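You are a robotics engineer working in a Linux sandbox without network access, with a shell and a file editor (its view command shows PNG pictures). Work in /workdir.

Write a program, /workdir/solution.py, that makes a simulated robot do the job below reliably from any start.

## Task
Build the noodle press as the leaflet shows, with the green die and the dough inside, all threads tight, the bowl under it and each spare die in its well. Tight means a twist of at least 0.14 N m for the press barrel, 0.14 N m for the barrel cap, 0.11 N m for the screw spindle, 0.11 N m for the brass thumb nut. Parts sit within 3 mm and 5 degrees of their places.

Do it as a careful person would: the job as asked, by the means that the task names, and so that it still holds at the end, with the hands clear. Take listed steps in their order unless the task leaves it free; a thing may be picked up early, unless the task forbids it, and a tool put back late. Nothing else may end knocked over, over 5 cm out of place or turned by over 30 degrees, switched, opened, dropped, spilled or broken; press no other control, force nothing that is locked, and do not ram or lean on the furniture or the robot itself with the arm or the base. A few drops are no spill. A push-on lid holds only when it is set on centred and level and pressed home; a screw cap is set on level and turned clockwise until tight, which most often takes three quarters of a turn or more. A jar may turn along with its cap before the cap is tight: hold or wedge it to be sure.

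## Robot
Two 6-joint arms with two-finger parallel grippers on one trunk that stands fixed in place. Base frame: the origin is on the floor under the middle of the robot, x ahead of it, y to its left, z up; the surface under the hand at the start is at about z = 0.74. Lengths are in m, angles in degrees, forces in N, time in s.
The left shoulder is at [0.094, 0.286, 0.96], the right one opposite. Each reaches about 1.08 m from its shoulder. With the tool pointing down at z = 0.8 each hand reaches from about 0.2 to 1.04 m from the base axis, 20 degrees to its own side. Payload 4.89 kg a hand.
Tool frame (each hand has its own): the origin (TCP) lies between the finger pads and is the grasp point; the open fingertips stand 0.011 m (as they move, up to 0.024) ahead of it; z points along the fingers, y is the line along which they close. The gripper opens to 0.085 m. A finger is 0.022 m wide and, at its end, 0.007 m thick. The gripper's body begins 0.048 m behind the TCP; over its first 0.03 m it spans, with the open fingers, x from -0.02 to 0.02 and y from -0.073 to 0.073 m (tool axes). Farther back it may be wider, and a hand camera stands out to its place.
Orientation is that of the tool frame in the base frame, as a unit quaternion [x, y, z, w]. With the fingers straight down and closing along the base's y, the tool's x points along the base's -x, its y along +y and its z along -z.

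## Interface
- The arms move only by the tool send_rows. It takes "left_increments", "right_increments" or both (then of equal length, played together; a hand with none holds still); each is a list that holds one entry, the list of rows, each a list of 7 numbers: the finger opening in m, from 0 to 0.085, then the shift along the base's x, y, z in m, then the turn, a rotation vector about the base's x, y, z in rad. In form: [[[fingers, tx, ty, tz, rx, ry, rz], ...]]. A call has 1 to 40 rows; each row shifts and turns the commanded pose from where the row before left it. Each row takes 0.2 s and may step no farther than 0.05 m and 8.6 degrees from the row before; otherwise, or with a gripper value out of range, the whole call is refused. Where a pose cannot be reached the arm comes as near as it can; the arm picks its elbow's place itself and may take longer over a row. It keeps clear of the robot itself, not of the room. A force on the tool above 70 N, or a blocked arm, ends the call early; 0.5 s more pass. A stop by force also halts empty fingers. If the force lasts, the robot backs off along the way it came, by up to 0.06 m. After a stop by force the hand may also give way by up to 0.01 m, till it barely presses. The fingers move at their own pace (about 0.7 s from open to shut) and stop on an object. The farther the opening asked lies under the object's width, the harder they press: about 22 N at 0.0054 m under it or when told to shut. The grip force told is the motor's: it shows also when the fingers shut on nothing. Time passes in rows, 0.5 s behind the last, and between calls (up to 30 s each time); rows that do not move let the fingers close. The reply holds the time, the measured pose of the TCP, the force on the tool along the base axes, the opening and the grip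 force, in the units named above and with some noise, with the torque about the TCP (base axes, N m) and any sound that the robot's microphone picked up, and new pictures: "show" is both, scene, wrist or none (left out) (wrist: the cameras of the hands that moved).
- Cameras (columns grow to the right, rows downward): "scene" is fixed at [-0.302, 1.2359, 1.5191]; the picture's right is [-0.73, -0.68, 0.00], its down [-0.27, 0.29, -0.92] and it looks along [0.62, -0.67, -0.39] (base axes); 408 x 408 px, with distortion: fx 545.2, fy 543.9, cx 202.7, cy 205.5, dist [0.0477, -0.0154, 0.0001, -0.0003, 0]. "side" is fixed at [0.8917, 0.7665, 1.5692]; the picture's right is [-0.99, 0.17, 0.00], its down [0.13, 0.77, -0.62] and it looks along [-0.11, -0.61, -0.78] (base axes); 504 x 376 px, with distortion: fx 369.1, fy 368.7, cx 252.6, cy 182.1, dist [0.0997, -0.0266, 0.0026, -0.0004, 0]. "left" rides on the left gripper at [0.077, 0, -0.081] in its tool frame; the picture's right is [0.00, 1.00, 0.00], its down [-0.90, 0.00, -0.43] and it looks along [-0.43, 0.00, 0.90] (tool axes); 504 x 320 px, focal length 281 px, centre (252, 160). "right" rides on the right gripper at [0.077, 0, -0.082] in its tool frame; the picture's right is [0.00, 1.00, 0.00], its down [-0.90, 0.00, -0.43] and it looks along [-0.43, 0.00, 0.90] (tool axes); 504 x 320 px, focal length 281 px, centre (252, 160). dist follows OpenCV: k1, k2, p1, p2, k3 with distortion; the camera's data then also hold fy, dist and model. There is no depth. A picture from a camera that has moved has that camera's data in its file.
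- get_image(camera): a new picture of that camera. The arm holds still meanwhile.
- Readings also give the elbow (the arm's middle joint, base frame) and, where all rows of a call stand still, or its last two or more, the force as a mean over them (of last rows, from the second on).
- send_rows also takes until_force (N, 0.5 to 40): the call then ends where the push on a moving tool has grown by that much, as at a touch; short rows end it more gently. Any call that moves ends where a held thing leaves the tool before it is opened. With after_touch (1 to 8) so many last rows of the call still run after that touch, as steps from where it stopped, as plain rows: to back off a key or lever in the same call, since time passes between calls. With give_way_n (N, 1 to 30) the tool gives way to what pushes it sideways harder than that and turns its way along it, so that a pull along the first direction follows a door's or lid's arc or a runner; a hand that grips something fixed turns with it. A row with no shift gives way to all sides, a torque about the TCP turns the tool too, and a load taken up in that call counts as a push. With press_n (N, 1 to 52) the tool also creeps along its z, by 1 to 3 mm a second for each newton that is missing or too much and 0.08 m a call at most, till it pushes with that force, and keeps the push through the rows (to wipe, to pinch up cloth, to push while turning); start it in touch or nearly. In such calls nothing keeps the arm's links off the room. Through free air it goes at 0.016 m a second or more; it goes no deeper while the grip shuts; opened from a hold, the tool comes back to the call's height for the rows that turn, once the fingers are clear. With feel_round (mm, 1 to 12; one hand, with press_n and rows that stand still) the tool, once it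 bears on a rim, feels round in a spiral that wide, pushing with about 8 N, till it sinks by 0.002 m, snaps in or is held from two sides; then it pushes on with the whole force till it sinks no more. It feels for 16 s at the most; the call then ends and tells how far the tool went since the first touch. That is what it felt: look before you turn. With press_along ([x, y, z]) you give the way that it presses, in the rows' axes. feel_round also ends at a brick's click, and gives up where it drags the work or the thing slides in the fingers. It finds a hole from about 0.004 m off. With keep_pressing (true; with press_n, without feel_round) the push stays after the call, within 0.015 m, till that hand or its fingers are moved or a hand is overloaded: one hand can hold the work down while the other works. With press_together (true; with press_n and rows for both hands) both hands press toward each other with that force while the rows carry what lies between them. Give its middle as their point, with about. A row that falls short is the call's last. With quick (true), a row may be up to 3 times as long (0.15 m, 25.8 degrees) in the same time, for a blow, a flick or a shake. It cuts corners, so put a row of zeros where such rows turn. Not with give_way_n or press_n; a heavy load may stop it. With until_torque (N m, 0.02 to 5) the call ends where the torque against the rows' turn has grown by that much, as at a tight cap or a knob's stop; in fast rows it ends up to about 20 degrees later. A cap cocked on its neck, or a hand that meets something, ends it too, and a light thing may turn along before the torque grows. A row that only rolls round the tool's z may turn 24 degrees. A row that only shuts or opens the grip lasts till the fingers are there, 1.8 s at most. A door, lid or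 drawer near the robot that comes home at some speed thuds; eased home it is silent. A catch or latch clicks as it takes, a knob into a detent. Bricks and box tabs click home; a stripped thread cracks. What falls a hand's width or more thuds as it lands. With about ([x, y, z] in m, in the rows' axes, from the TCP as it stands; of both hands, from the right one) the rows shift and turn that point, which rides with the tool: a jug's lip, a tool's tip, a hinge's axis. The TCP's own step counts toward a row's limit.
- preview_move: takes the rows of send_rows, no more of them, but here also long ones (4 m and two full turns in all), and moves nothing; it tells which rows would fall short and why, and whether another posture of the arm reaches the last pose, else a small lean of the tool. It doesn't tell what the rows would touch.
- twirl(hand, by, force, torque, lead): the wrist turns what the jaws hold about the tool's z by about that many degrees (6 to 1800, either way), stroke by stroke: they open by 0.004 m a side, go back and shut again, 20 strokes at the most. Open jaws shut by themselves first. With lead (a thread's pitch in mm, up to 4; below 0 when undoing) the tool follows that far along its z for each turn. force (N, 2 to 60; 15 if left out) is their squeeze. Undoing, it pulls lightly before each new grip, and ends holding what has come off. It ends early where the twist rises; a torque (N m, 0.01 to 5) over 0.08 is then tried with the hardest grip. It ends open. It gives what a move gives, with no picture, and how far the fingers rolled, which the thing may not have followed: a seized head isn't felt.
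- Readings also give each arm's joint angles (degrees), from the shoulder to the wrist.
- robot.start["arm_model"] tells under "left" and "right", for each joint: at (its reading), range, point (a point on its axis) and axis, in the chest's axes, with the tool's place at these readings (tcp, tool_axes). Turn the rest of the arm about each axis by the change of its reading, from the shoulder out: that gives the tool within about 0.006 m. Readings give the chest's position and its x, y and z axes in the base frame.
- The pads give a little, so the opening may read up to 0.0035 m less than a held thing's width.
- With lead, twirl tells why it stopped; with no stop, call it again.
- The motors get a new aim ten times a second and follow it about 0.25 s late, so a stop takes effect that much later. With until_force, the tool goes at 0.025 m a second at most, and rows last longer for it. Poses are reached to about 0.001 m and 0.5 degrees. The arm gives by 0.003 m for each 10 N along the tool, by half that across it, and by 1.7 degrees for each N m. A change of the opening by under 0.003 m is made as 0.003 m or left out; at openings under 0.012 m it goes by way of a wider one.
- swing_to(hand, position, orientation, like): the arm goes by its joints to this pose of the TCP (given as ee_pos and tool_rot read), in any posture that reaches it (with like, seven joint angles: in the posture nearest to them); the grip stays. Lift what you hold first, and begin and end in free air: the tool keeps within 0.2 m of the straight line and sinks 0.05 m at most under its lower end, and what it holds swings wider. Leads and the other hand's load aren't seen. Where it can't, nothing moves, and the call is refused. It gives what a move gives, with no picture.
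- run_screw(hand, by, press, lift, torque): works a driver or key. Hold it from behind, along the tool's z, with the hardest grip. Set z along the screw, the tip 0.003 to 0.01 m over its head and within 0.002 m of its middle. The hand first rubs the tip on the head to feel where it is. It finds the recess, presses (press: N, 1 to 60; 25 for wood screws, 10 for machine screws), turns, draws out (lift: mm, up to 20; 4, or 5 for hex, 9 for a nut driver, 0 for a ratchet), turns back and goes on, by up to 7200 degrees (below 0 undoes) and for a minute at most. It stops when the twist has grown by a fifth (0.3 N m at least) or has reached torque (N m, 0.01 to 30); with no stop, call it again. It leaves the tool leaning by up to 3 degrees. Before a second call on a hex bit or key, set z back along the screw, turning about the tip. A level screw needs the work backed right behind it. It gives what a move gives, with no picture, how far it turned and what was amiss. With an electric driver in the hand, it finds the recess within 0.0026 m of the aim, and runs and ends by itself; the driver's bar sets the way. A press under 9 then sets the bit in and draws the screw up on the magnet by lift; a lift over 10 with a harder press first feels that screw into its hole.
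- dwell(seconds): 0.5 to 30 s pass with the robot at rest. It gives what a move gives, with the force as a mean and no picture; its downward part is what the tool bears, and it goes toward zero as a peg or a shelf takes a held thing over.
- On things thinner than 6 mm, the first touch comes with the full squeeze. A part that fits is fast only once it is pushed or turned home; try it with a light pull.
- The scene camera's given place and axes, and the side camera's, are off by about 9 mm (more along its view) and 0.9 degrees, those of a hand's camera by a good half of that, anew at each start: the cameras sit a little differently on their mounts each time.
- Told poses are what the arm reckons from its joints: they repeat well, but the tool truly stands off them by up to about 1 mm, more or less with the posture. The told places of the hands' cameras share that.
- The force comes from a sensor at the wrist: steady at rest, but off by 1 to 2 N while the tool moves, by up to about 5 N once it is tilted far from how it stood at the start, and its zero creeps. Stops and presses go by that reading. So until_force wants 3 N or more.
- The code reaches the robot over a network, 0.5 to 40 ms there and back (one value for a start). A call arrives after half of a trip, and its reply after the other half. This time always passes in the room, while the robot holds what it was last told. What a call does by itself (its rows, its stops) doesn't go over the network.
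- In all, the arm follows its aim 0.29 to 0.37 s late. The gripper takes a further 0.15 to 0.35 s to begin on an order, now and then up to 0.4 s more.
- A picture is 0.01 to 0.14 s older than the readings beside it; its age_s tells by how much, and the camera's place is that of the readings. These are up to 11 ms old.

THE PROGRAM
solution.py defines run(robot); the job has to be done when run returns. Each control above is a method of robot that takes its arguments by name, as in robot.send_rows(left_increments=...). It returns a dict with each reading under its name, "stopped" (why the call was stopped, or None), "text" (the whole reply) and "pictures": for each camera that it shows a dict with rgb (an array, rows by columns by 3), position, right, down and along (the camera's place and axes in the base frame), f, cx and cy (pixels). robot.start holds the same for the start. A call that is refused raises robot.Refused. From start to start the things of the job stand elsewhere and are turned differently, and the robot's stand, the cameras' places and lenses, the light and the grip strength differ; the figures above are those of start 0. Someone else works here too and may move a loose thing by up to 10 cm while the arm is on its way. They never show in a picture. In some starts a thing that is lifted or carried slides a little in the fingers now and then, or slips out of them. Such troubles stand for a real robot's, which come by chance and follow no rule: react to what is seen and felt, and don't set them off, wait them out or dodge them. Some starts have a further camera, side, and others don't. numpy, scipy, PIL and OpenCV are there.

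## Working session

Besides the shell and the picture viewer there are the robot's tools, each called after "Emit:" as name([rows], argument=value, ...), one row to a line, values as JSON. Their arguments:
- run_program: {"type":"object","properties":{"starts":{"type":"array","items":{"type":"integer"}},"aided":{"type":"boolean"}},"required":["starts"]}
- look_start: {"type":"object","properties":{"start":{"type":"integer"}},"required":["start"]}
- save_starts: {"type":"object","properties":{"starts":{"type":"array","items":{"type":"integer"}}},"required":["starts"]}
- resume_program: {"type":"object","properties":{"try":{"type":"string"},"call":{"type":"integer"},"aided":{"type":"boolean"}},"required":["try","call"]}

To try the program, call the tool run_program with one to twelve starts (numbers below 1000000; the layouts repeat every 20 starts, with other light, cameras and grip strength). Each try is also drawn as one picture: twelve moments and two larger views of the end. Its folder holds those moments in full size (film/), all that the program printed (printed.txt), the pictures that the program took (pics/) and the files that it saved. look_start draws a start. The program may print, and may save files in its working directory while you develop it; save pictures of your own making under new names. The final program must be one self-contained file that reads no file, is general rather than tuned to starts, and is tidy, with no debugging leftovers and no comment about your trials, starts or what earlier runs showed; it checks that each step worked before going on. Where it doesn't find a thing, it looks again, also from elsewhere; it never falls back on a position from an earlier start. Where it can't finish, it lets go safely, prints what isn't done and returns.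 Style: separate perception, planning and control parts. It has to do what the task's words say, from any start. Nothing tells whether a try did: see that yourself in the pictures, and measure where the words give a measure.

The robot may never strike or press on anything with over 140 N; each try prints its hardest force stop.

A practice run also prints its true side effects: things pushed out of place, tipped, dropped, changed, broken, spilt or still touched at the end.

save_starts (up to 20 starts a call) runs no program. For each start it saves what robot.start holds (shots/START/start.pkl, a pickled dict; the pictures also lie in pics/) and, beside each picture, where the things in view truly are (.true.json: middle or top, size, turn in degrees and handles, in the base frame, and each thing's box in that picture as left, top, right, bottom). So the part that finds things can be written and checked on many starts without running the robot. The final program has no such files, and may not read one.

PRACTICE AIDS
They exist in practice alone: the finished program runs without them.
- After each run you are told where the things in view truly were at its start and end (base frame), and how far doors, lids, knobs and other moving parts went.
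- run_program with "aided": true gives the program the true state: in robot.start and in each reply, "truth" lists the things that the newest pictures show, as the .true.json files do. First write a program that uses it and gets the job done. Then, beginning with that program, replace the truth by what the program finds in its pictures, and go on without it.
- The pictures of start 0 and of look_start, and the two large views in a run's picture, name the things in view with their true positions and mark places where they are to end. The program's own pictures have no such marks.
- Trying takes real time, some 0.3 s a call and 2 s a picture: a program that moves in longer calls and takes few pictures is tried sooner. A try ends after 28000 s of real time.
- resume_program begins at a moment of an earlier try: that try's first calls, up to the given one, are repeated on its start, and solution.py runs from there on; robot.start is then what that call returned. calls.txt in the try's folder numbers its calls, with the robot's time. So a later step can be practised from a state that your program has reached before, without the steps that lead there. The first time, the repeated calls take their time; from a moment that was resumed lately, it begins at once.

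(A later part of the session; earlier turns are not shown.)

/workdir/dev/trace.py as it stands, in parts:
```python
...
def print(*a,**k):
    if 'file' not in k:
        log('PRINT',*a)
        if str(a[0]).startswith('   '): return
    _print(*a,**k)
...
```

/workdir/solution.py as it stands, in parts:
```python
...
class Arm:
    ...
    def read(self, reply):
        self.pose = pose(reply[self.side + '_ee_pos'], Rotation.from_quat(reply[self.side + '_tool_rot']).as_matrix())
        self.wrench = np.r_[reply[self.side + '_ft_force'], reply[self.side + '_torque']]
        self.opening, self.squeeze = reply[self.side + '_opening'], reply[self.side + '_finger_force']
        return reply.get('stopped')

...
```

View /workdir/view/a.png

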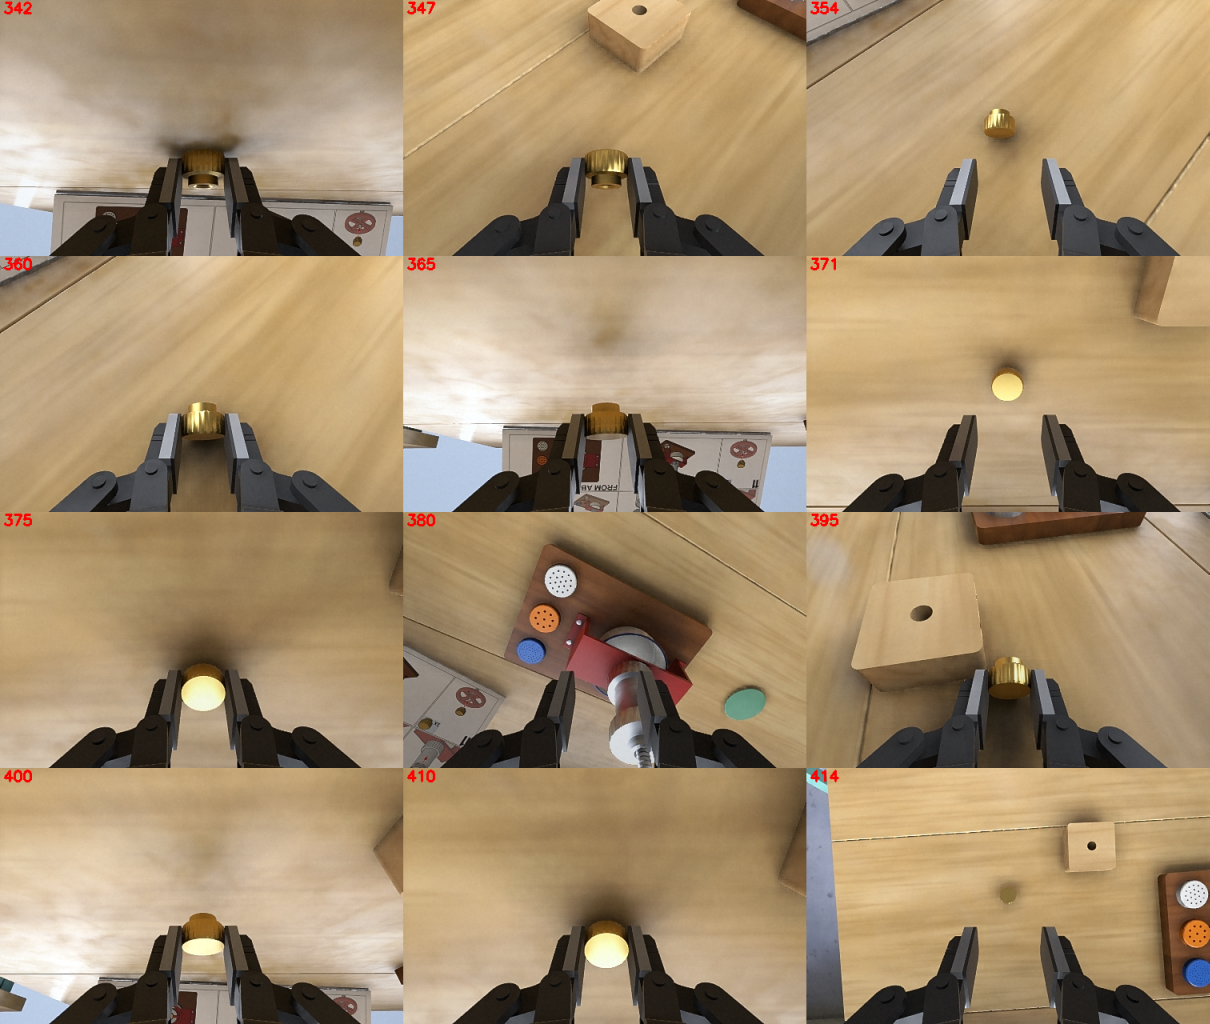

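Emit:
run_program(starts=[292,293,294,295,296,297,298,299,300,301,302,303])

```text
start 292: the program ran to its end; ended at 1147 s after 360 calls; force stops 0; side effects: none; picture: runs/060_start292/film.png
truly, at the start (base frame, m): noodle press stand middle [0.719, -0.091, 0.79], turned -86.0 degrees; enamel bowl middle [0.469, -0.015, 0.762], turned -14.0 degrees; green noodle die middle [0.473, -0.126, 0.746], turned -25.0 degrees; white noodle die middle [0.793, -0.47, 0.746], turned -147.0 degrees; orange noodle die middle [0.766, -0.279, 0.746], turned 135.0 degrees; blue noodle die middle [0.559, -0.392, 0.746], turned 155.0 degrees; rice dough middle [0.615, 0.325, 0.761], turned -109.0 degrees; brass piston middle [0.606, 0.135, 0.754], turned -3.0 degrees; red hand wheel middle [0.429, -0.389, 0.746], turned 134.0 degrees; press barrel middle [0.894, 0.123, 0.767], turned -129.0 degrees; barrel cap middle [0.491, 0.166, 0.754], turned -28.0 degrees; screw spindle middle [0.414, -0.243, 0.752], turned -161.0 degrees; brass thumb nut middle [0.698, 0.114, 0.749], turned 45.0 degrees; green saucer middle [0.72, 0.25, 0.743], turned -90.0 degrees; spindle holder middle [0.585, -0.29, 0.755], turned -90.0 degrees
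truly, at the end (base frame, m): noodle press stand middle [0.719, -0.091, 0.79], turned -86.0 degrees; enamel bowl middle [0.717, -0.055, 0.782], turned -14.0 degrees; green noodle die middle [0.717, -0.056, 0.843], turned -21.0 degrees; white noodle die middle [0.667, -0.193, 0.762], turned -113.0 degrees; orange noodle die middle [0.726, -0.189, 0.762], turned -160.0 degrees; blue noodle die middle [0.786, -0.184, 0.762], turned 159.0 degrees; rice dough middle [0.718, -0.056, 0.87], turned -99.0 degrees; brass piston middle [0.717, -0.056, 0.905], turned 5.0 degrees; red hand wheel middle [0.717, -0.056, 0.994], turned -113.0 degrees; press barrel middle [0.717, -0.056, 0.875], turned 154.0 degrees; barrel cap middle [0.717, -0.056, 0.923], turned 68.0 degrees; screw spindle middle [0.717, -0.056, 0.967], turned -116.0 degrees; brass thumb nut middle [0.717, -0.056, 1.009], turned 140.0 degrees
Trouble: the fingers missed the bowl
The noodle press is built.

start 293: the program ran to its end; ended at 1427 s after 463 calls; force stops 0; side effects: none; picture: runs/060_start293/film.png
truly, at the start (base frame, m): noodle press stand middle [0.701, -0.045, 0.79], turned -88.0 degrees; enamel bowl middle [0.401, 0.165, 0.762], turned -25.0 degrees; green noodle die middle [0.829, -0.311, 0.746], turned -166.0 degrees; white noodle die middle [0.819, -0.241, 0.746], turned 65.0 degrees; orange noodle die middle [0.853, 0.002, 0.746], turned 168.0 degrees; blue noodle die middle [0.421, -0.12, 0.746], turned 135.0 degrees; rice dough middle [0.914, 0.203, 0.761], turned 99.0 degrees; brass piston middle [0.821, 0.138, 0.754], turned -107.0 degrees; red hand wheel middle [0.583, -0.483, 0.746], turned -32.0 degrees; press barrel middle [0.94, 0.087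, 0.767], turned 161.0 degrees; barrel cap middle [0.547, -0.038, 0.754], turned 26.0 degrees; screw spindle middle [0.523, -0.143, 0.752], turned 80.0 degrees; brass thumb nut middle [0.735, -0.342, 0.749], turned -49.0 degrees; spindle holder middle [0.585, -0.29, 0.755], turned -90.0 degrees; leaflet middle [0.98, -0.3, 0.873], turned -89.0 degrees; green saucer middle [0.72, 0.25, 0.743], turned -90.0 degrees
truly, at the end (base frame, m): noodle press stand middle [0.683, 0.002, 0.79], turned -88.0 degrees; enamel bowl middle [0.683, 0.037, 0.782], turned 21.0 degrees; green noodle die middle [0.682, 0.036, 0.843], turned -165.0 degrees; white noodle die middle [0.628, -0.098, 0.762], turned 97.0 degrees; orange noodle die middle [0.687, -0.097, 0.762], turned -145.0 degrees; blue noodle die middle [0.746, -0.094, 0.762], turned 91.0 degrees; rice dough middle [0.682, 0.038, 0.87], turned 103.0 degrees; brass piston middle [0.683, 0.037, 0.905], turned -105.0 degrees; red hand wheel middle [0.682, 0.037, 0.994], turned 108.0 degrees; press barrel middle [0.682, 0.037, 0.875], turned 93.0 degrees; barrel cap middle [0.682, 0.037, 0.923], turned 104.0 degrees; screw spindle middle [0.682, 0.037, 0.967], turned 106.0 degrees; brass thumb nut middle [0.682, 0.037, 1.009], turned 39.0 degrees
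Trouble: the wheel slid in the fingers
The noodle press is built.

start 294: the program ran to its end; ended at 1111 s after 359 calls; force stops 0; side effects: none; picture: runs/060_start294/film.png
truly, at the start (base frame, m): noodle press stand middle [0.77, -0.12, 0.79], turned -90.0 degrees; enamel bowl middle [0.506, 0.086, 0.762], turned -66.0 degrees; green noodle die middle [0.508, -0.348, 0.746], turned -104.0 degrees; white noodle die middle [0.736, -0.355, 0.746], turned 104.0 degrees; orange noodle die middle [0.806, -0.338, 0.746], turned 36.0 degrees; blue noodle die middle [0.554, -0.217, 0.746], turned -126.0 degrees; rice dough middle [0.865, 0.236, 0.761], turned -170.0 degrees; brass piston middle [1.011, 0.115, 0.754], turned -61.0 degrees; red hand wheel middle [0.675, -0.504, 0.746], turned -175.0 degrees; press barrel middle [0.758, 0.359, 0.767], turned -74.0 degrees; barrel cap middle [0.733, 0.082, 0.754], turned -30.0 degrees; screw spindle middle [0.572, -0.138, 0.752], turned -73.0 degrees; brass thumb nut middle [0.629, -0.228, 0.749], turned -17.0 degrees; spindle holder middle [0.635, -0.34, 0.755], turned -90.0 degrees; green saucer middle [0.77, 0.2, 0.743], turned -90.0 degrees
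truly, at the end (base frame, m): noodle press stand middle [0.771, -0.12, 0.79], turned -91.0 degrees; enamel bowl middle [0.773, -0.085, 0.782], turned -95.0 degrees; green noodle die middle [0.772, -0.084, 0.843], turned -106.0 degrees; white noodle die middle [0.709, -0.218, 0.762], turned 103.0 degrees; orange noodle die middle [0.77, -0.219, 0.762], turned 94.0 degrees; blue noodle die middle [0.829, -0.219, 0.762], turned -158.0 degrees; rice dough middle [0.772, -0.086, 0.87], turned -172.0 degrees; brass piston middle [0.772, -0.085, 0.905], turned -61.0 degrees; red hand wheel middle [0.772, -0.085, 0.994], turned -12.0 degrees; press barrel middle [0.772, -0.085, 0.875], turned -77.0 degrees; barrel cap middle [0.772, -0.085, 0.923], turned 58.0 degrees; screw spindle middle [0.772, -0.085, 0.967], turned 74.0 degrees; brass thumb nut middle [0.772, -0.085, 1.009], turned 72.0 degrees
The noodle press is built.

start 295: the program ran to its end; ended at 2408 s after 853 calls; force stops 0; side effects: none; picture: runs/060_start295/film.png
truly, at the start (base frame, m): noodle press stand middle [0.81, 0.012, 0.79], turned 90.0 degrees; enamel bowl middle [0.664, 0.235, 0.762], turned -93.0 degrees; green noodle die middle [0.822, -0.376, 0.746], turned 149.0 degrees; white noodle die middle [0.503, 0.008, 0.746], turned 170.0 degrees; orange noodle die middle [0.767, -0.249, 0.746], turned 82.0 degrees; blue noodle die middle [0.6, -0.145, 0.746], turned 164.0 degrees; rice dough middle [0.704, 0.381, 0.761], turned 151.0 degrees; brass piston middle [0.633, 0.042, 0.754], turned 74.0 degrees; red hand wheel middle [0.609, -0.448, 0.746], turned 151.0 degrees; press barrel middle [0.884, 0.202, 0.767], turned -160.0 degrees; barrel cap middle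 [0.547, 0.205, 0.754], turned 156.0 degrees; screw spindle middle [0.677, -0.052, 0.752], turned -6.0 degrees; brass thumb nut middle [0.565, 0.002, 0.749], turned -50.0 degrees; spindle holder middle [0.635, -0.24, 0.755], turned -90.0 degrees; green saucer middle [0.77, 0.3, 0.743], turned -90.0 degrees; leaflet middle [1.057, -0.176, 0.873], turned -92.0 degrees
truly, at the end (base frame, m): noodle press stand middle [0.81, 0.011, 0.79], turned 90.0 degrees; enamel bowl middle [0.809, -0.024, 0.782], turned -78.0 degrees; green noodle die middle [0.81, -0.024, 0.843], turned 150.0 degrees; white noodle die middle [0.869, 0.109, 0.762], turned -145.0 degrees; orange noodle die middle [0.81, 0.108, 0.762], turned 157.0 degrees; blue noodle die middle [0.75, 0.108, 0.762], turned 134.0 degrees; rice dough middle [0.811, -0.024, 0.87], turned 62.0 degrees; brass piston middle [0.81, -0.024, 0.905], turned 73.0 degrees; red hand wheel middle [0.81, -0.024, 0.994], turned -100.0 degrees; press barrel middle [0.81, -0.024, 0.875], turned 74.0 degrees; barrel cap middle [0.81, -0.024, 0.923], turned -116.0 degrees; screw spindle middle [0.81, -0.024, 0.967], turned 75.0 degrees; brass thumb nut middle [0.81, -0.024, 1.009], turned 42.0 degrees
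Trouble: the dough left the fingers
Trouble: there is no way to bring the dough to its place
Trouble: there is no way to bring the dough to its place
Trouble: there is no way to bring the dough to its place
Trouble: there is no way to bring the dough to its place
Trouble: there is no way to bring the dough to its place
Trouble: the dough is nowhere to be seen
Trouble: the dough is nowhere to be seen
Trouble: the dough left the fingers
The noodle press is built.

start 296: the program ran to its end; ended at 1089 s after 351 calls; force stops 0; side effects: none; picture: runs/060_start296/film.png
truly, at the start (base frame, m): noodle press stand middle [0.77, -0.07, 0.79], turned -90.0 degrees; enamel bowl middle [0.57, 0.259, 0.762], turned 88.0 degrees; green noodle die middle [0.524, -0.38, 0.746], turned 56.0 degrees; white noodle die middle [0.796, -0.34, 0.746], turned 51.0 degrees; orange noodle die middle [0.721, -0.269, 0.746], turned 13.0 degrees; blue noodle die middle [0.731, -0.44, 0.746], turned 178.0 degrees; rice dough middle [0.763, 0.372, 0.761], turned -127.0 degrees; brass piston middle [0.888, 0.14, 0.754], turned -111.0 degrees; red hand wheel middle [0.658, -0.559, 0.746], turned -34.0 degrees; press barrel middle [0.742, 0.135, 0.767], turned 86.0 degrees; barrel cap middle [0.591, -0.074, 0.754], turned 144.0 degrees; screw spindle middle [0.583, -0.191, 0.752], turned 126.0 degrees; brass thumb nut middle [0.868, -0.328, 0.749], turned -158.0 degrees; green saucer middle [0.77, 0.25, 0.743], turned -90.0 degrees; spindle holder middle [0.635, -0.29, 0.755], turned -90.0 degrees; leaflet middle [1.05, -0.254, 0.873], turned -93.0 degrees
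truly, at the end (base frame, m): noodle press stand middle [0.77, -0.069, 0.79], turned -90.0 degrees; enamel bowl middle [0.769, -0.033, 0.782], turned 115.0 degrees; green noodle die middle [0.769, -0.034, 0.843], turned 56.0 degrees; white noodle die middle [0.71, -0.167, 0.762], turned 52.0 degrees; orange noodle die middle [0.769, -0.167, 0.762], turned 73.0 degrees; blue noodle die middle [0.829, -0.167, 0.762], turned 178.0 degrees; rice dough middle [0.77, -0.032, 0.87], turned -131.0 degrees; brass piston middle [0.77, -0.034, 0.905], turned -115.0 degrees; red hand wheel middle [0.769, -0.034, 0.994], turned 77.0 degrees; press barrel middle [0.77, -0.034, 0.875], turned -106.0 degrees; barrel cap middle [0.77, -0.034, 0.923], turned -125.0 degrees; screw spindle middle [0.77, -0.034, 0.967], turned -105.0 degrees; brass thumb nut middle [0.77, -0.034, 1.009], turned -71.0 degrees
The noodle press is built.

start 297: the program ran to its end; ended at 1381 s after 447 calls; force stops 0; side effects: none; picture: runs/060_start297/film.png
truly, at the start (base frame, m): noodle press stand middle [0.803, 0.015, 0.79], turned -84.0 degrees; enamel bowl middle [0.719, 0.262, 0.762], turned -91.0 degrees; green noodle die middle [0.893, -0.334, 0.746], turned 68.0 degrees; white noodle die middle [0.597, -0.173, 0.746], turned 157.0 degrees; orange noodle die middle [0.836, -0.196, 0.746], turned -5.0 degrees; blue noodle die middle [0.625, 0.028, 0.746], turned 91.0 degrees; rice dough middle [0.979, 0.159, 0.761], turned 151.0 degrees; brass piston middle [0.612, 0.185, 0.754], turned -73.0 degrees; red hand wheel middle [0.702, -0.426, 0.746], turned 18.0 degrees; press barrel middle [0.868, 0.221, 0.767], turned -23.0 degrees; barrel cap middle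 [0.628, 0.397, 0.754], turned 41.0 degrees; screw spindle middle [0.738, -0.289, 0.752], turned -130.0 degrees; brass thumb nut middle [0.597, -0.287, 0.749], turned 150.0 degrees; spindle holder middle [0.685, -0.19, 0.755], turned -90.0 degrees; green saucer middle [0.82, 0.35, 0.743], turned -90.0 degrees
truly, at the end (base frame, m): noodle press stand middle [0.803, 0.015, 0.79], turned -85.0 degrees; enamel bowl middle [0.8, 0.049, 0.782], turned -131.0 degrees; green noodle die middle [0.8, 0.049, 0.843], turned 73.0 degrees; white noodle die middle [0.753, -0.088, 0.762], turned 163.0 degrees; orange noodle die middle [0.813, -0.083, 0.762], turned 59.0 degrees; blue noodle die middle [0.873, -0.078, 0.762], turned 43.0 degrees; rice dough middle [0.8, 0.048, 0.87], turned 157.0 degrees; brass piston middle [0.8, 0.05, 0.905], turned -66.0 degrees; red hand wheel middle [0.8, 0.049, 0.994], turned 128.0 degrees; press barrel middle [0.8, 0.049, 0.875], turned 105.0 degrees; barrel cap middle [0.8, 0.049, 0.923], turned 135.0 degrees; screw spindle middle [0.8, 0.049, 0.967], turned -54.0 degrees; brass thumb nut middle [0.8, 0.049, 1.009], turned -115.0 degrees
Trouble: the fingers missed the blue die
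The noodle press is built.

start 298: the program ran to its end; ended at 1149 s after 361 calls; force stops 0; side effects: none; picture: runs/060_start298/film.png
truly, at the start (base frame, m): noodle press stand middle [0.761, -0.069, 0.79], turned 90.0 degrees; enamel bowl middle [0.445, 0.168, 0.762], turned -177.0 degrees; green noodle die middle [0.722, -0.326, 0.746], turned -97.0 degrees; white noodle die middle [0.735, -0.497, 0.746], turned 166.0 degrees; orange noodle die middle [0.847, -0.328, 0.746], turned -16.0 degrees; blue noodle die middle [0.601, -0.207, 0.746], turned -61.0 degrees; rice dough middle [0.617, 0.145, 0.761], turned 142.0 degrees; brass piston middle [0.95, 0.146, 0.754], turned -76.0 degrees; red hand wheel middle [0.542, -0.532, 0.746], turned -4.0 degrees; press barrel middle [0.977, 0.026, 0.767], turned 115.0 degrees; barrel cap middle [0.542, 0.015, 0.754], turned -73.0 degrees; screw spindle middle [0.521, -0.329, 0.752], turned 142.0 degrees; brass thumb nut middle [0.611, -0.068, 0.749], turned 67.0 degrees; spindle holder middle [0.635, -0.34, 0.755], turned -90.0 degrees; green saucer middle [0.77, 0.2, 0.743], turned -90.0 degrees
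truly, at the end (base frame, m): noodle press stand middle [0.761, -0.069, 0.79], turned 90.0 degrees; enamel bowl middle [0.76, -0.103, 0.782], turned -178.0 degrees; green noodle die middle [0.761, -0.104, 0.843], turned -98.0 degrees; white noodle die middle [0.82, 0.029, 0.762], turned -165.0 degrees; orange noodle die middle [0.76, 0.03, 0.762], turned 44.0 degrees; blue noodle die middle [0.701, 0.029, 0.762], turned -90.0 degrees; rice dough middle [0.761, -0.103, 0.87], turned 138.0 degrees; brass piston middle [0.761, -0.103, 0.905], turned -76.0 degrees; red hand wheel middle [0.761, -0.104, 0.994], turned 110.0 degrees; press barrel middle [0.761, -0.104, 0.875], turned 91.0 degrees; barrel cap middle [0.761, -0.104, 0.923], turned 19.0 degrees; screw spindle middle [0.761, -0.104, 0.967], turned -75.0 degrees; brass thumb nut middle [0.761, -0.104, 1.009], turned 157.0 degrees
The noodle press is built.

start 299: the program ran to its end; ended at 1221 s after 413 calls; force stops 0; side effects: none; picture: runs/060_start299/film.png
truly, at the start (base frame, m): noodle press stand middle [0.742, -0.017, 0.79], turned -93.0 degrees; enamel bowl middle [0.506, -0.035, 0.762], turned 164.0 degrees; green noodle die middle [0.582, -0.158, 0.746], turned 164.0 degrees; white noodle die middle [0.738, -0.216, 0.746], turned -141.0 degrees; orange noodle die middle [0.826, -0.237, 0.746], turned 121.0 degrees; blue noodle die middle [0.509, -0.155, 0.746], turned -178.0 degrees; rice dough middle [0.852, 0.278, 0.761], turned 122.0 degrees; brass piston middle [0.495, 0.283, 0.754], turned 11.0 degrees; red hand wheel middle [0.569, -0.368, 0.746], turned 180.0 degrees; press barrel middle [0.58, 0.426, 0.767], turned 149.0 degrees; barrel cap middle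 [0.581, 0.112, 0.754], turned 161.0 degrees; screw spindle middle [0.475, -0.249, 0.752], turned -167.0 degrees; brass thumb nut middle [0.745, -0.349, 0.749], turned -79.0 degrees; green saucer middle [0.72, 0.3, 0.743], turned -90.0 degrees; spindle holder middle [0.585, -0.24, 0.755], turned -90.0 degrees
truly, at the end (base frame, m): noodle press stand middle [0.742, -0.017, 0.79], turned -93.0 degrees; enamel bowl middle [0.745, 0.018, 0.782], turned 103.0 degrees; green noodle die middle [0.744, 0.017, 0.843], turned 160.0 degrees; white noodle die middle [0.677, -0.111, 0.762], turned -144.0 degrees; orange noodle die middle [0.737, -0.116, 0.762], turned 179.0 degrees; blue noodle die middle [0.796, -0.118, 0.762], turned 179.0 degrees; rice dough middle [0.745, 0.016, 0.87], turned 113.0 degrees; brass piston middle [0.744, 0.018, 0.905], turned 11.0 degrees; red hand wheel middle [0.744, 0.018, 0.994], turned -76.0 degrees; press barrel middle [0.744, 0.018, 0.875], turned 102.0 degrees; barrel cap middle [0.744, 0.018, 0.923], turned -127.0 degrees; screw spindle middle [0.744, 0.018, 0.967], turned -78.0 degrees; brass thumb nut middle [0.744, 0.018, 1.009], turned 6.0 degrees
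Trouble: the fingers missed the dough
The noodle press is built.

start 300: the program ran to its end; ended at 1313 s after 424 calls; force stops 0; side effects: none; picture: runs/060_start300/film.png
truly, at the start (base frame, m): noodle press stand middle [0.796, 0.075, 0.79], turned -93.0 degrees; enamel bowl middle [0.629, 0.3, 0.762], turned 79.0 degrees; green noodle die middle [0.876, -0.244, 0.746], turned -134.0 degrees; white noodle die middle [0.888, -0.166, 0.746], turned -67.0 degrees; orange noodle die middle [0.794, -0.318, 0.746], turned 126.0 degrees; blue noodle die middle [0.584, -0.095, 0.746], turned 77.0 degrees; rice dough middle [0.892, 0.263, 0.761], turned 29.0 degrees; brass piston middle [0.954, 0.395, 0.754], turned 16.0 degrees; red hand wheel middle [0.61, -0.263, 0.746], turned -163.0 degrees; press barrel middle [0.984, 0.213, 0.767], turned 138.0 degrees; barrel cap middle [0.756, 0.519, 0.754], turned 171.0 degrees; screw spindle middle [0.829, -0.416, 0.752], turned -52.0 degrees; brass thumb nut middle [0.594, 0.075, 0.749], turned 170.0 degrees; green saucer middle [0.82, 0.4, 0.743], turned -90.0 degrees; spindle holder middle [0.685, -0.14, 0.755], turned -90.0 degrees
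truly, at the end (base frame, m): noodle press stand middle [0.795, 0.075, 0.79], turned -94.0 degrees; enamel bowl middle [0.798, 0.109, 0.782], turned 106.0 degrees; green noodle die middle [0.797, 0.11, 0.843], turned -138.0 degrees; white noodle die middle [0.728, -0.019, 0.762], turned -131.0 degrees; orange noodle die middle [0.788, -0.022, 0.762], turned -163.0 degrees; blue noodle die middle [0.847, -0.027, 0.762], turned 42.0 degrees; rice dough middle [0.797, 0.111, 0.87], turned 19.0 degrees; brass piston middle [0.797, 0.109, 0.905], turned 10.0 degrees; red hand wheel middle [0.797, 0.11, 0.994], turned -81.0 degrees; press barrel middle [0.797, 0.11, 0.875], turned 88.0 degrees; barrel cap middle [0.797, 0.11, 0.923], turned -105.0 degrees; screw spindle middle [0.797, 0.11, 0.967], turned 94.0 degrees; brass thumb nut middle [0.797, 0.11, 1.009], turned -109.0 degrees
Trouble: the white die left the fingers
Trouble: the wheel left the fingers
The noodle press is built.

start 301: the program ran to its end; ended at 1187 s after 391 calls; force stops 0; side effects: none; picture: runs/060_start301/film.png
truly, at the start (base frame, m): noodle press stand middle [0.675, 0.059, 0.79], turned -89.0 degrees; enamel bowl middle [0.469, 0.354, 0.762], turned -32.0 degrees; green noodle die middle [0.85, 0.006, 0.746], turned 102.0 degrees; white noodle die middle [0.467, 0.045, 0.746], turned 79.0 degrees; orange noodle die middle [0.477, -0.068, 0.746], turned 121.0 degrees; blue noodle die middle [0.618, -0.228, 0.746], turned -34.0 degrees; rice dough middle [0.801, 0.236, 0.761], turned -177.0 degrees; brass piston middle [0.513, 0.116, 0.754], turned 2.0 degrees; red hand wheel middle [0.489, -0.37, 0.746], turned -1.0 degrees; press barrel middle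 [0.82, 0.339, 0.767], turned -147.0 degrees; barrel cap middle [0.377, 0.075, 0.754], turned -69.0 degrees; screw spindle middle [0.342, -0.126, 0.752], turned 101.0 degrees; brass thumb nut middle [0.675, -0.328, 0.749], turned 18.0 degrees; spindle holder middle [0.535, -0.19, 0.755], turned -90.0 degrees; green saucer middle [0.67, 0.35, 0.743], turned -90.0 degrees; leaflet middle [0.925, -0.269, 0.873], turned -99.0 degrees
truly, at the end (base frame, m): noodle press stand middle [0.675, 0.059, 0.79], turned -89.0 degrees; enamel bowl middle [0.675, 0.094, 0.782], turned -18.0 degrees; green noodle die middle [0.675, 0.094, 0.843], turned 103.0 degrees; white noodle die middle [0.617, -0.039, 0.762], turned 119.0 degrees; orange noodle die middle [0.677, -0.039, 0.762], turned 152.0 degrees; blue noodle die middle [0.737, -0.038, 0.762], turned -33.0 degrees; rice dough middle [0.676, 0.093, 0.87], turned 178.0 degrees; brass piston middle [0.674, 0.094, 0.905], turned -5.0 degrees; red hand wheel middle [0.675, 0.094, 0.994], turned 121.0 degrees; press barrel middle [0.675, 0.094, 0.875], turned 151.0 degrees; barrel cap middle [0.675, 0.094, 0.923], turned 115.0 degrees; screw spindle middle [0.675, 0.094, 0.967], turned 120.0 degrees; brass thumb nut middle [0.675, 0.094, 1.009], turned 108.0 degrees
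Trouble: the piston slid in the fingers
Trouble: the cap slid in the fingers
The noodle press is built.

start 302: the program ran to its end; ended at 1401 s after 476 calls; force stops 0; side effects: none; picture: runs/060_start302/film.png
truly, at the start (base frame, m): noodle press stand middle [0.834, 0.029, 0.79], turned -91.0 degrees; enamel bowl middle [0.695, 0.422, 0.762], turned 3.0 degrees; green noodle die middle [0.831, -0.162, 0.746], turned 155.0 degrees; white noodle die middle [0.664, -0.087, 0.746], turned -147.0 degrees; orange noodle die middle [0.812, -0.272, 0.746], turned -112.0 degrees; blue noodle die middle [0.763, -0.392, 0.746], turned -149.0 degrees; rice dough middle [1.01, 0.155, 0.761], turned -169.0 degrees; brass piston middle [0.87, 0.238, 0.754], turned 57.0 degrees; red hand wheel middle [0.661, -0.294, 0.746], turned 102.0 degrees; press barrel middle [0.574, 0.139, 0.767], turned 136.0 degrees; barrel cap middle [0.821, 0.488, 0.754], turned 55.0 degrees; screw spindle middle [0.642, -0.413, 0.752], turned -20.0 degrees; brass thumb nut middle [0.905, -0.192, 0.749], turned 145.0 degrees; spindle holder middle [0.685, -0.19, 0.755], turned -90.0 degrees; green saucer middle [0.82, 0.35, 0.743], turned -90.0 degrees; leaflet middle [1.056, -0.12, 0.873], turned -91.0 degrees
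truly, at the end (base frame, m): noodle press stand middle [0.826, 0.031, 0.79], turned -92.0 degrees; enamel bowl middle [0.829, 0.066, 0.782], turned -57.0 degrees; green noodle die middle [0.828, 0.066, 0.843], turned 93.0 degrees; white noodle die middle [0.763, -0.065, 0.762], turned -150.0 degrees; orange noodle die middle [0.822, -0.068, 0.762], turned -54.0 degrees; blue noodle die middle [0.882, -0.07, 0.762], turned -151.0 degrees; rice dough middle [0.828, 0.066, 0.87], turned -172.0 degrees; brass piston middle [0.828, 0.066, 0.905], turned 52.0 degrees; red hand wheel middle [0.827, 0.065, 0.994], turned -3.0 degrees; press barrel middle [0.827, 0.066, 0.875], turned 72.0 degrees; barrel cap middle [0.827, 0.066, 0.923], turned 138.0 degrees; screw spindle middle [0.827, 0.066, 0.967], turned 88.0 degrees; brass thumb nut middle [0.827, 0.066, 1.009], turned 156.0 degrees
Trouble: the green die left the fingers
Trouble: the thumb nut left the fingers
The noodle press is built.

start 303: the program ran to its end; ended at 1110 s after 375 calls; force stops 0; side effects: none; picture: runs/060_start303/film.png
truly, at the start (base frame, m): noodle press stand middle [0.669, -0.092, 0.79], turned -91.0 degrees; enamel bowl middle [0.338, 0.084, 0.762], turned -38.0 degrees; green noodle die middle [0.771, -0.451, 0.746], turned 59.0 degrees; white noodle die middle [0.486, -0.216, 0.746], turned 88.0 degrees; orange noodle die middle [0.862, -0.013, 0.746], turned 1.0 degrees; blue noodle die middle [0.687, -0.433, 0.746], turned 133.0 degrees; rice dough middle [0.588, 0.216, 0.761], turned -52.0 degrees; brass piston middle [0.466, 0.334, 0.754], turned -1.0 degrees; red hand wheel middle [0.389, -0.466, 0.746], turned -179.0 degrees; press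 barrel middle [0.751, 0.145, 0.767], turned 99.0 degrees; barrel cap middle [0.499, -0.109, 0.754], turned 4.0 degrees; screw spindle middle [0.349, -0.208, 0.752], turned -156.0 degrees; brass thumb nut middle [0.707, -0.288, 0.749], turned -51.0 degrees; spindle holder middle [0.535, -0.29, 0.755], turned -90.0 degrees; green saucer middle [0.67, 0.25, 0.743], turned -90.0 degrees; leaflet middle [0.917, -0.36, 0.873], turned -89.0 degrees
truly, at the end (base frame, m): noodle press stand middle [0.712, -0.057, 0.79], turned -91.0 degrees; enamel bowl middle [0.713, -0.022, 0.782], turned 20.0 degrees; green noodle die middle [0.713, -0.022, 0.843], turned 59.0 degrees; white noodle die middle [0.651, -0.155, 0.762], turned 116.0 degrees; orange noodle die middle [0.71, -0.156, 0.762], turned 46.0 degrees; blue noodle die middle [0.77, -0.156, 0.762], turned 132.0 degrees; rice dough middle [0.713, -0.022, 0.87], turned -52.0 degrees; brass piston middle [0.713, -0.022, 0.905], turned -2.0 degrees; red hand wheel middle [0.713, -0.022, 0.994], turned -77.0 degrees; press barrel middle [0.713, -0.022, 0.875], turned -99.0 degrees; barrel cap middle [0.713, -0.022, 0.923], turned 93.0 degrees; screw spindle middle [0.713, -0.022, 0.967], turned -78.0 degrees; brass thumb nut middle [0.713, -0.022, 1.009], turned 39.0 degrees; spindle holder middle [0.534, -0.289, 0.755], turned -89.0 degrees
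The noodle press is built.
```

```bash
cd /workdir; python3 - <<'EOF'
import glob,os,cv2,numpy as np
d='/workdir/runs/060_start295'
L=[l.split() for l in open(d+'/calls.txt')]
calls=[(int(l[0]),float(l[1])) for l in L if 'get_image' in l]
files=[f for f in sorted(glob.glob(d+'/pics/*.png'),key=lambda f:int(os.path.basename(f).split('_')[0])) if not os.path.basename(f).startswith('000')]
print(len(calls),len(files)); print([(int(l[0])) for l in L if 'twirl' in l])
tw=[int(l[0]) for l in L if 'twirl' in l]
sel=[(c,f) for (c,t),f in zip(calls,files) if tw[0]<c][:48]
ims=[]
for c,f in sel:
    im=cv2.resize(cv2.imread(f),(252,160),interpolation=cv2.INTER_AREA); cv2.putText(im,str(c),(2,14),0,.5,(0,0,255),2); ims.append(im)
cv2.imwrite('/workdir/view/a.png',np.vstack([np.hstack(ims[i:i+6]) for i in range(0,48,6)]))
EOF
```

```text
300 300
[187, 761, 801, 844, 845, 846]
```

View /workdir/view/a.png

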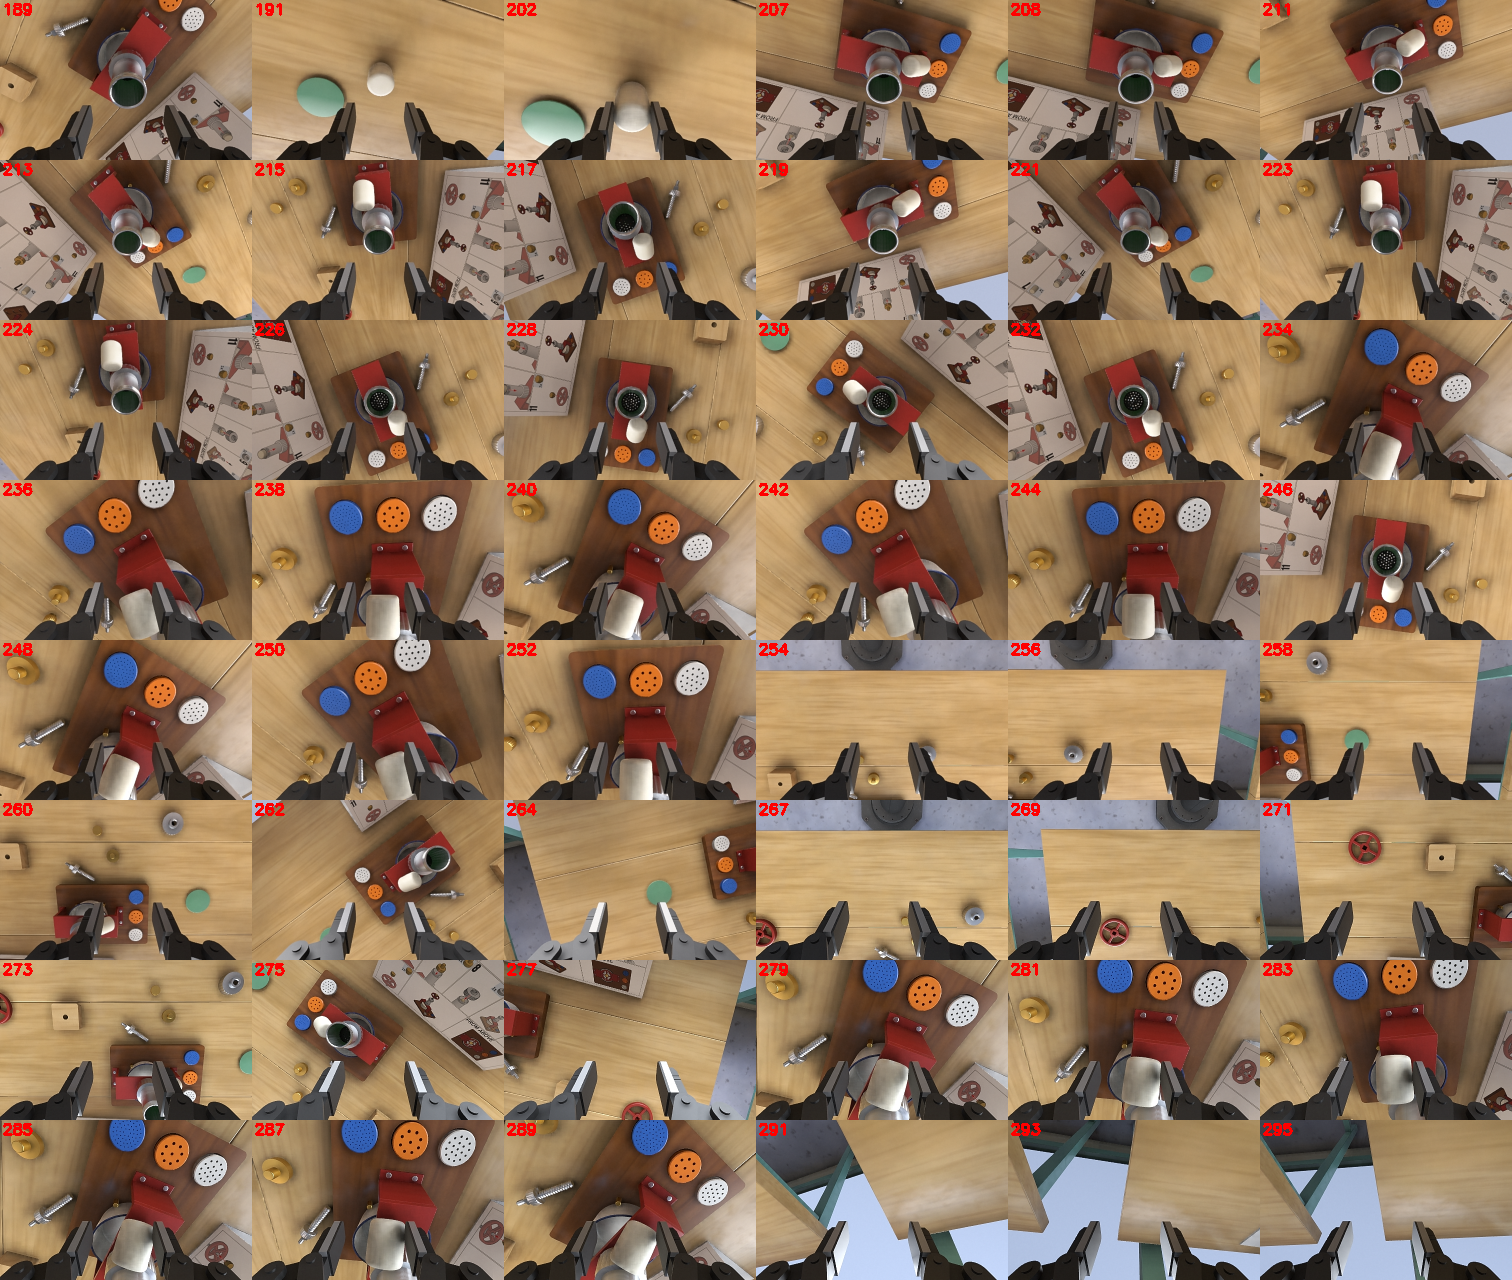

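```bash
cd /workdir; md5sum solution.py /tmp/final_059.py; wc solution.py; ls; ls src; wc -l src/*.py; python3 -c "import ast;ast.parse(open('solution.py').read());print('ok')"; grep -nE "open\(|truth|pickle|imwrite|np\.save|np\.load" solution.py | head
```

```text
6780d0635a38af088de7eec4a10e1dc9  solution.py
6780d0635a38af088de7eec4a10e1dc9  /tmp/final_059.py
  2439  14207 122771 solution.py
build.py
dev
pics
runs
shots
solution.py
src
start0
tools
view
00_header.py
10_geometry.py
20_shapes.py
25_catalogue.py
30_view.py
35_fit.py
40_search.py
50_kinematics.py
55_room.py
60_plan.py
65_leaflet.py
70_arm.py
75_lookout.py
80_fitter.py
85_fitting.py
90_job.py
    14 src/00_header.py
   107 src/10_geometry.py
   171 src/20_shapes.py
   141 src/25_catalogue.py
   153 src/30_view.py
   230 src/35_fit.py
   225 src/40_search.py
    55 src/50_kinematics.py
   178 src/55_room.py
   251 src/60_plan.py
    69 src/65_leaflet.py
   214 src/70_arm.py
   233 src/75_lookout.py
   185 src/80_fitter.py
   149 src/85_fitting.py
    64 src/90_job.py
  2439 total
ok
```

```bash
cd /workdir; ls runs | tail -30; for s in 293 303 295; do d=$(ls -d runs/060_*start$s* 2>/dev/null); echo "== $d"; ls $d; cat $d/printed.txt | head -50; done
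```

```text
057_start273
057_start274
057_start275
057_start276
057_start277
058_start258
059_start280
059_start281
059_start282
059_start283
059_start284
059_start285
059_start286
059_start287
059_start288
059_start289
059_start290
059_start291
060_start292
060_start293
060_start294
060_start295
060_start296
060_start297
060_start298
060_start299
060_start300
060_start301
060_start302
060_start303
== runs/060_start293
calls.txt
film
film.png
pics
printed.txt
solution.py
Trouble: the wheel slid in the fingers
The noodle press is built.
== runs/060_start303
calls.txt
film
film.png
pics
printed.txt
solution.py
The noodle press is built.
== runs/060_start295
calls.txt
film
film.png
pics
printed.txt
solution.py
Trouble: the dough left the fingers
Trouble: there is no way to bring the dough to its place
Trouble: there is no way to bring the dough to its place
Trouble: there is no way to bring the dough to its place
Trouble: there is no way to bring the dough to its place
Trouble: there is no way to bring the dough to its place
Trouble: the dough is nowhere to be seen
Trouble: the dough is nowhere to be seen
Trouble: the dough left the fingers
The noodle press is built.
```

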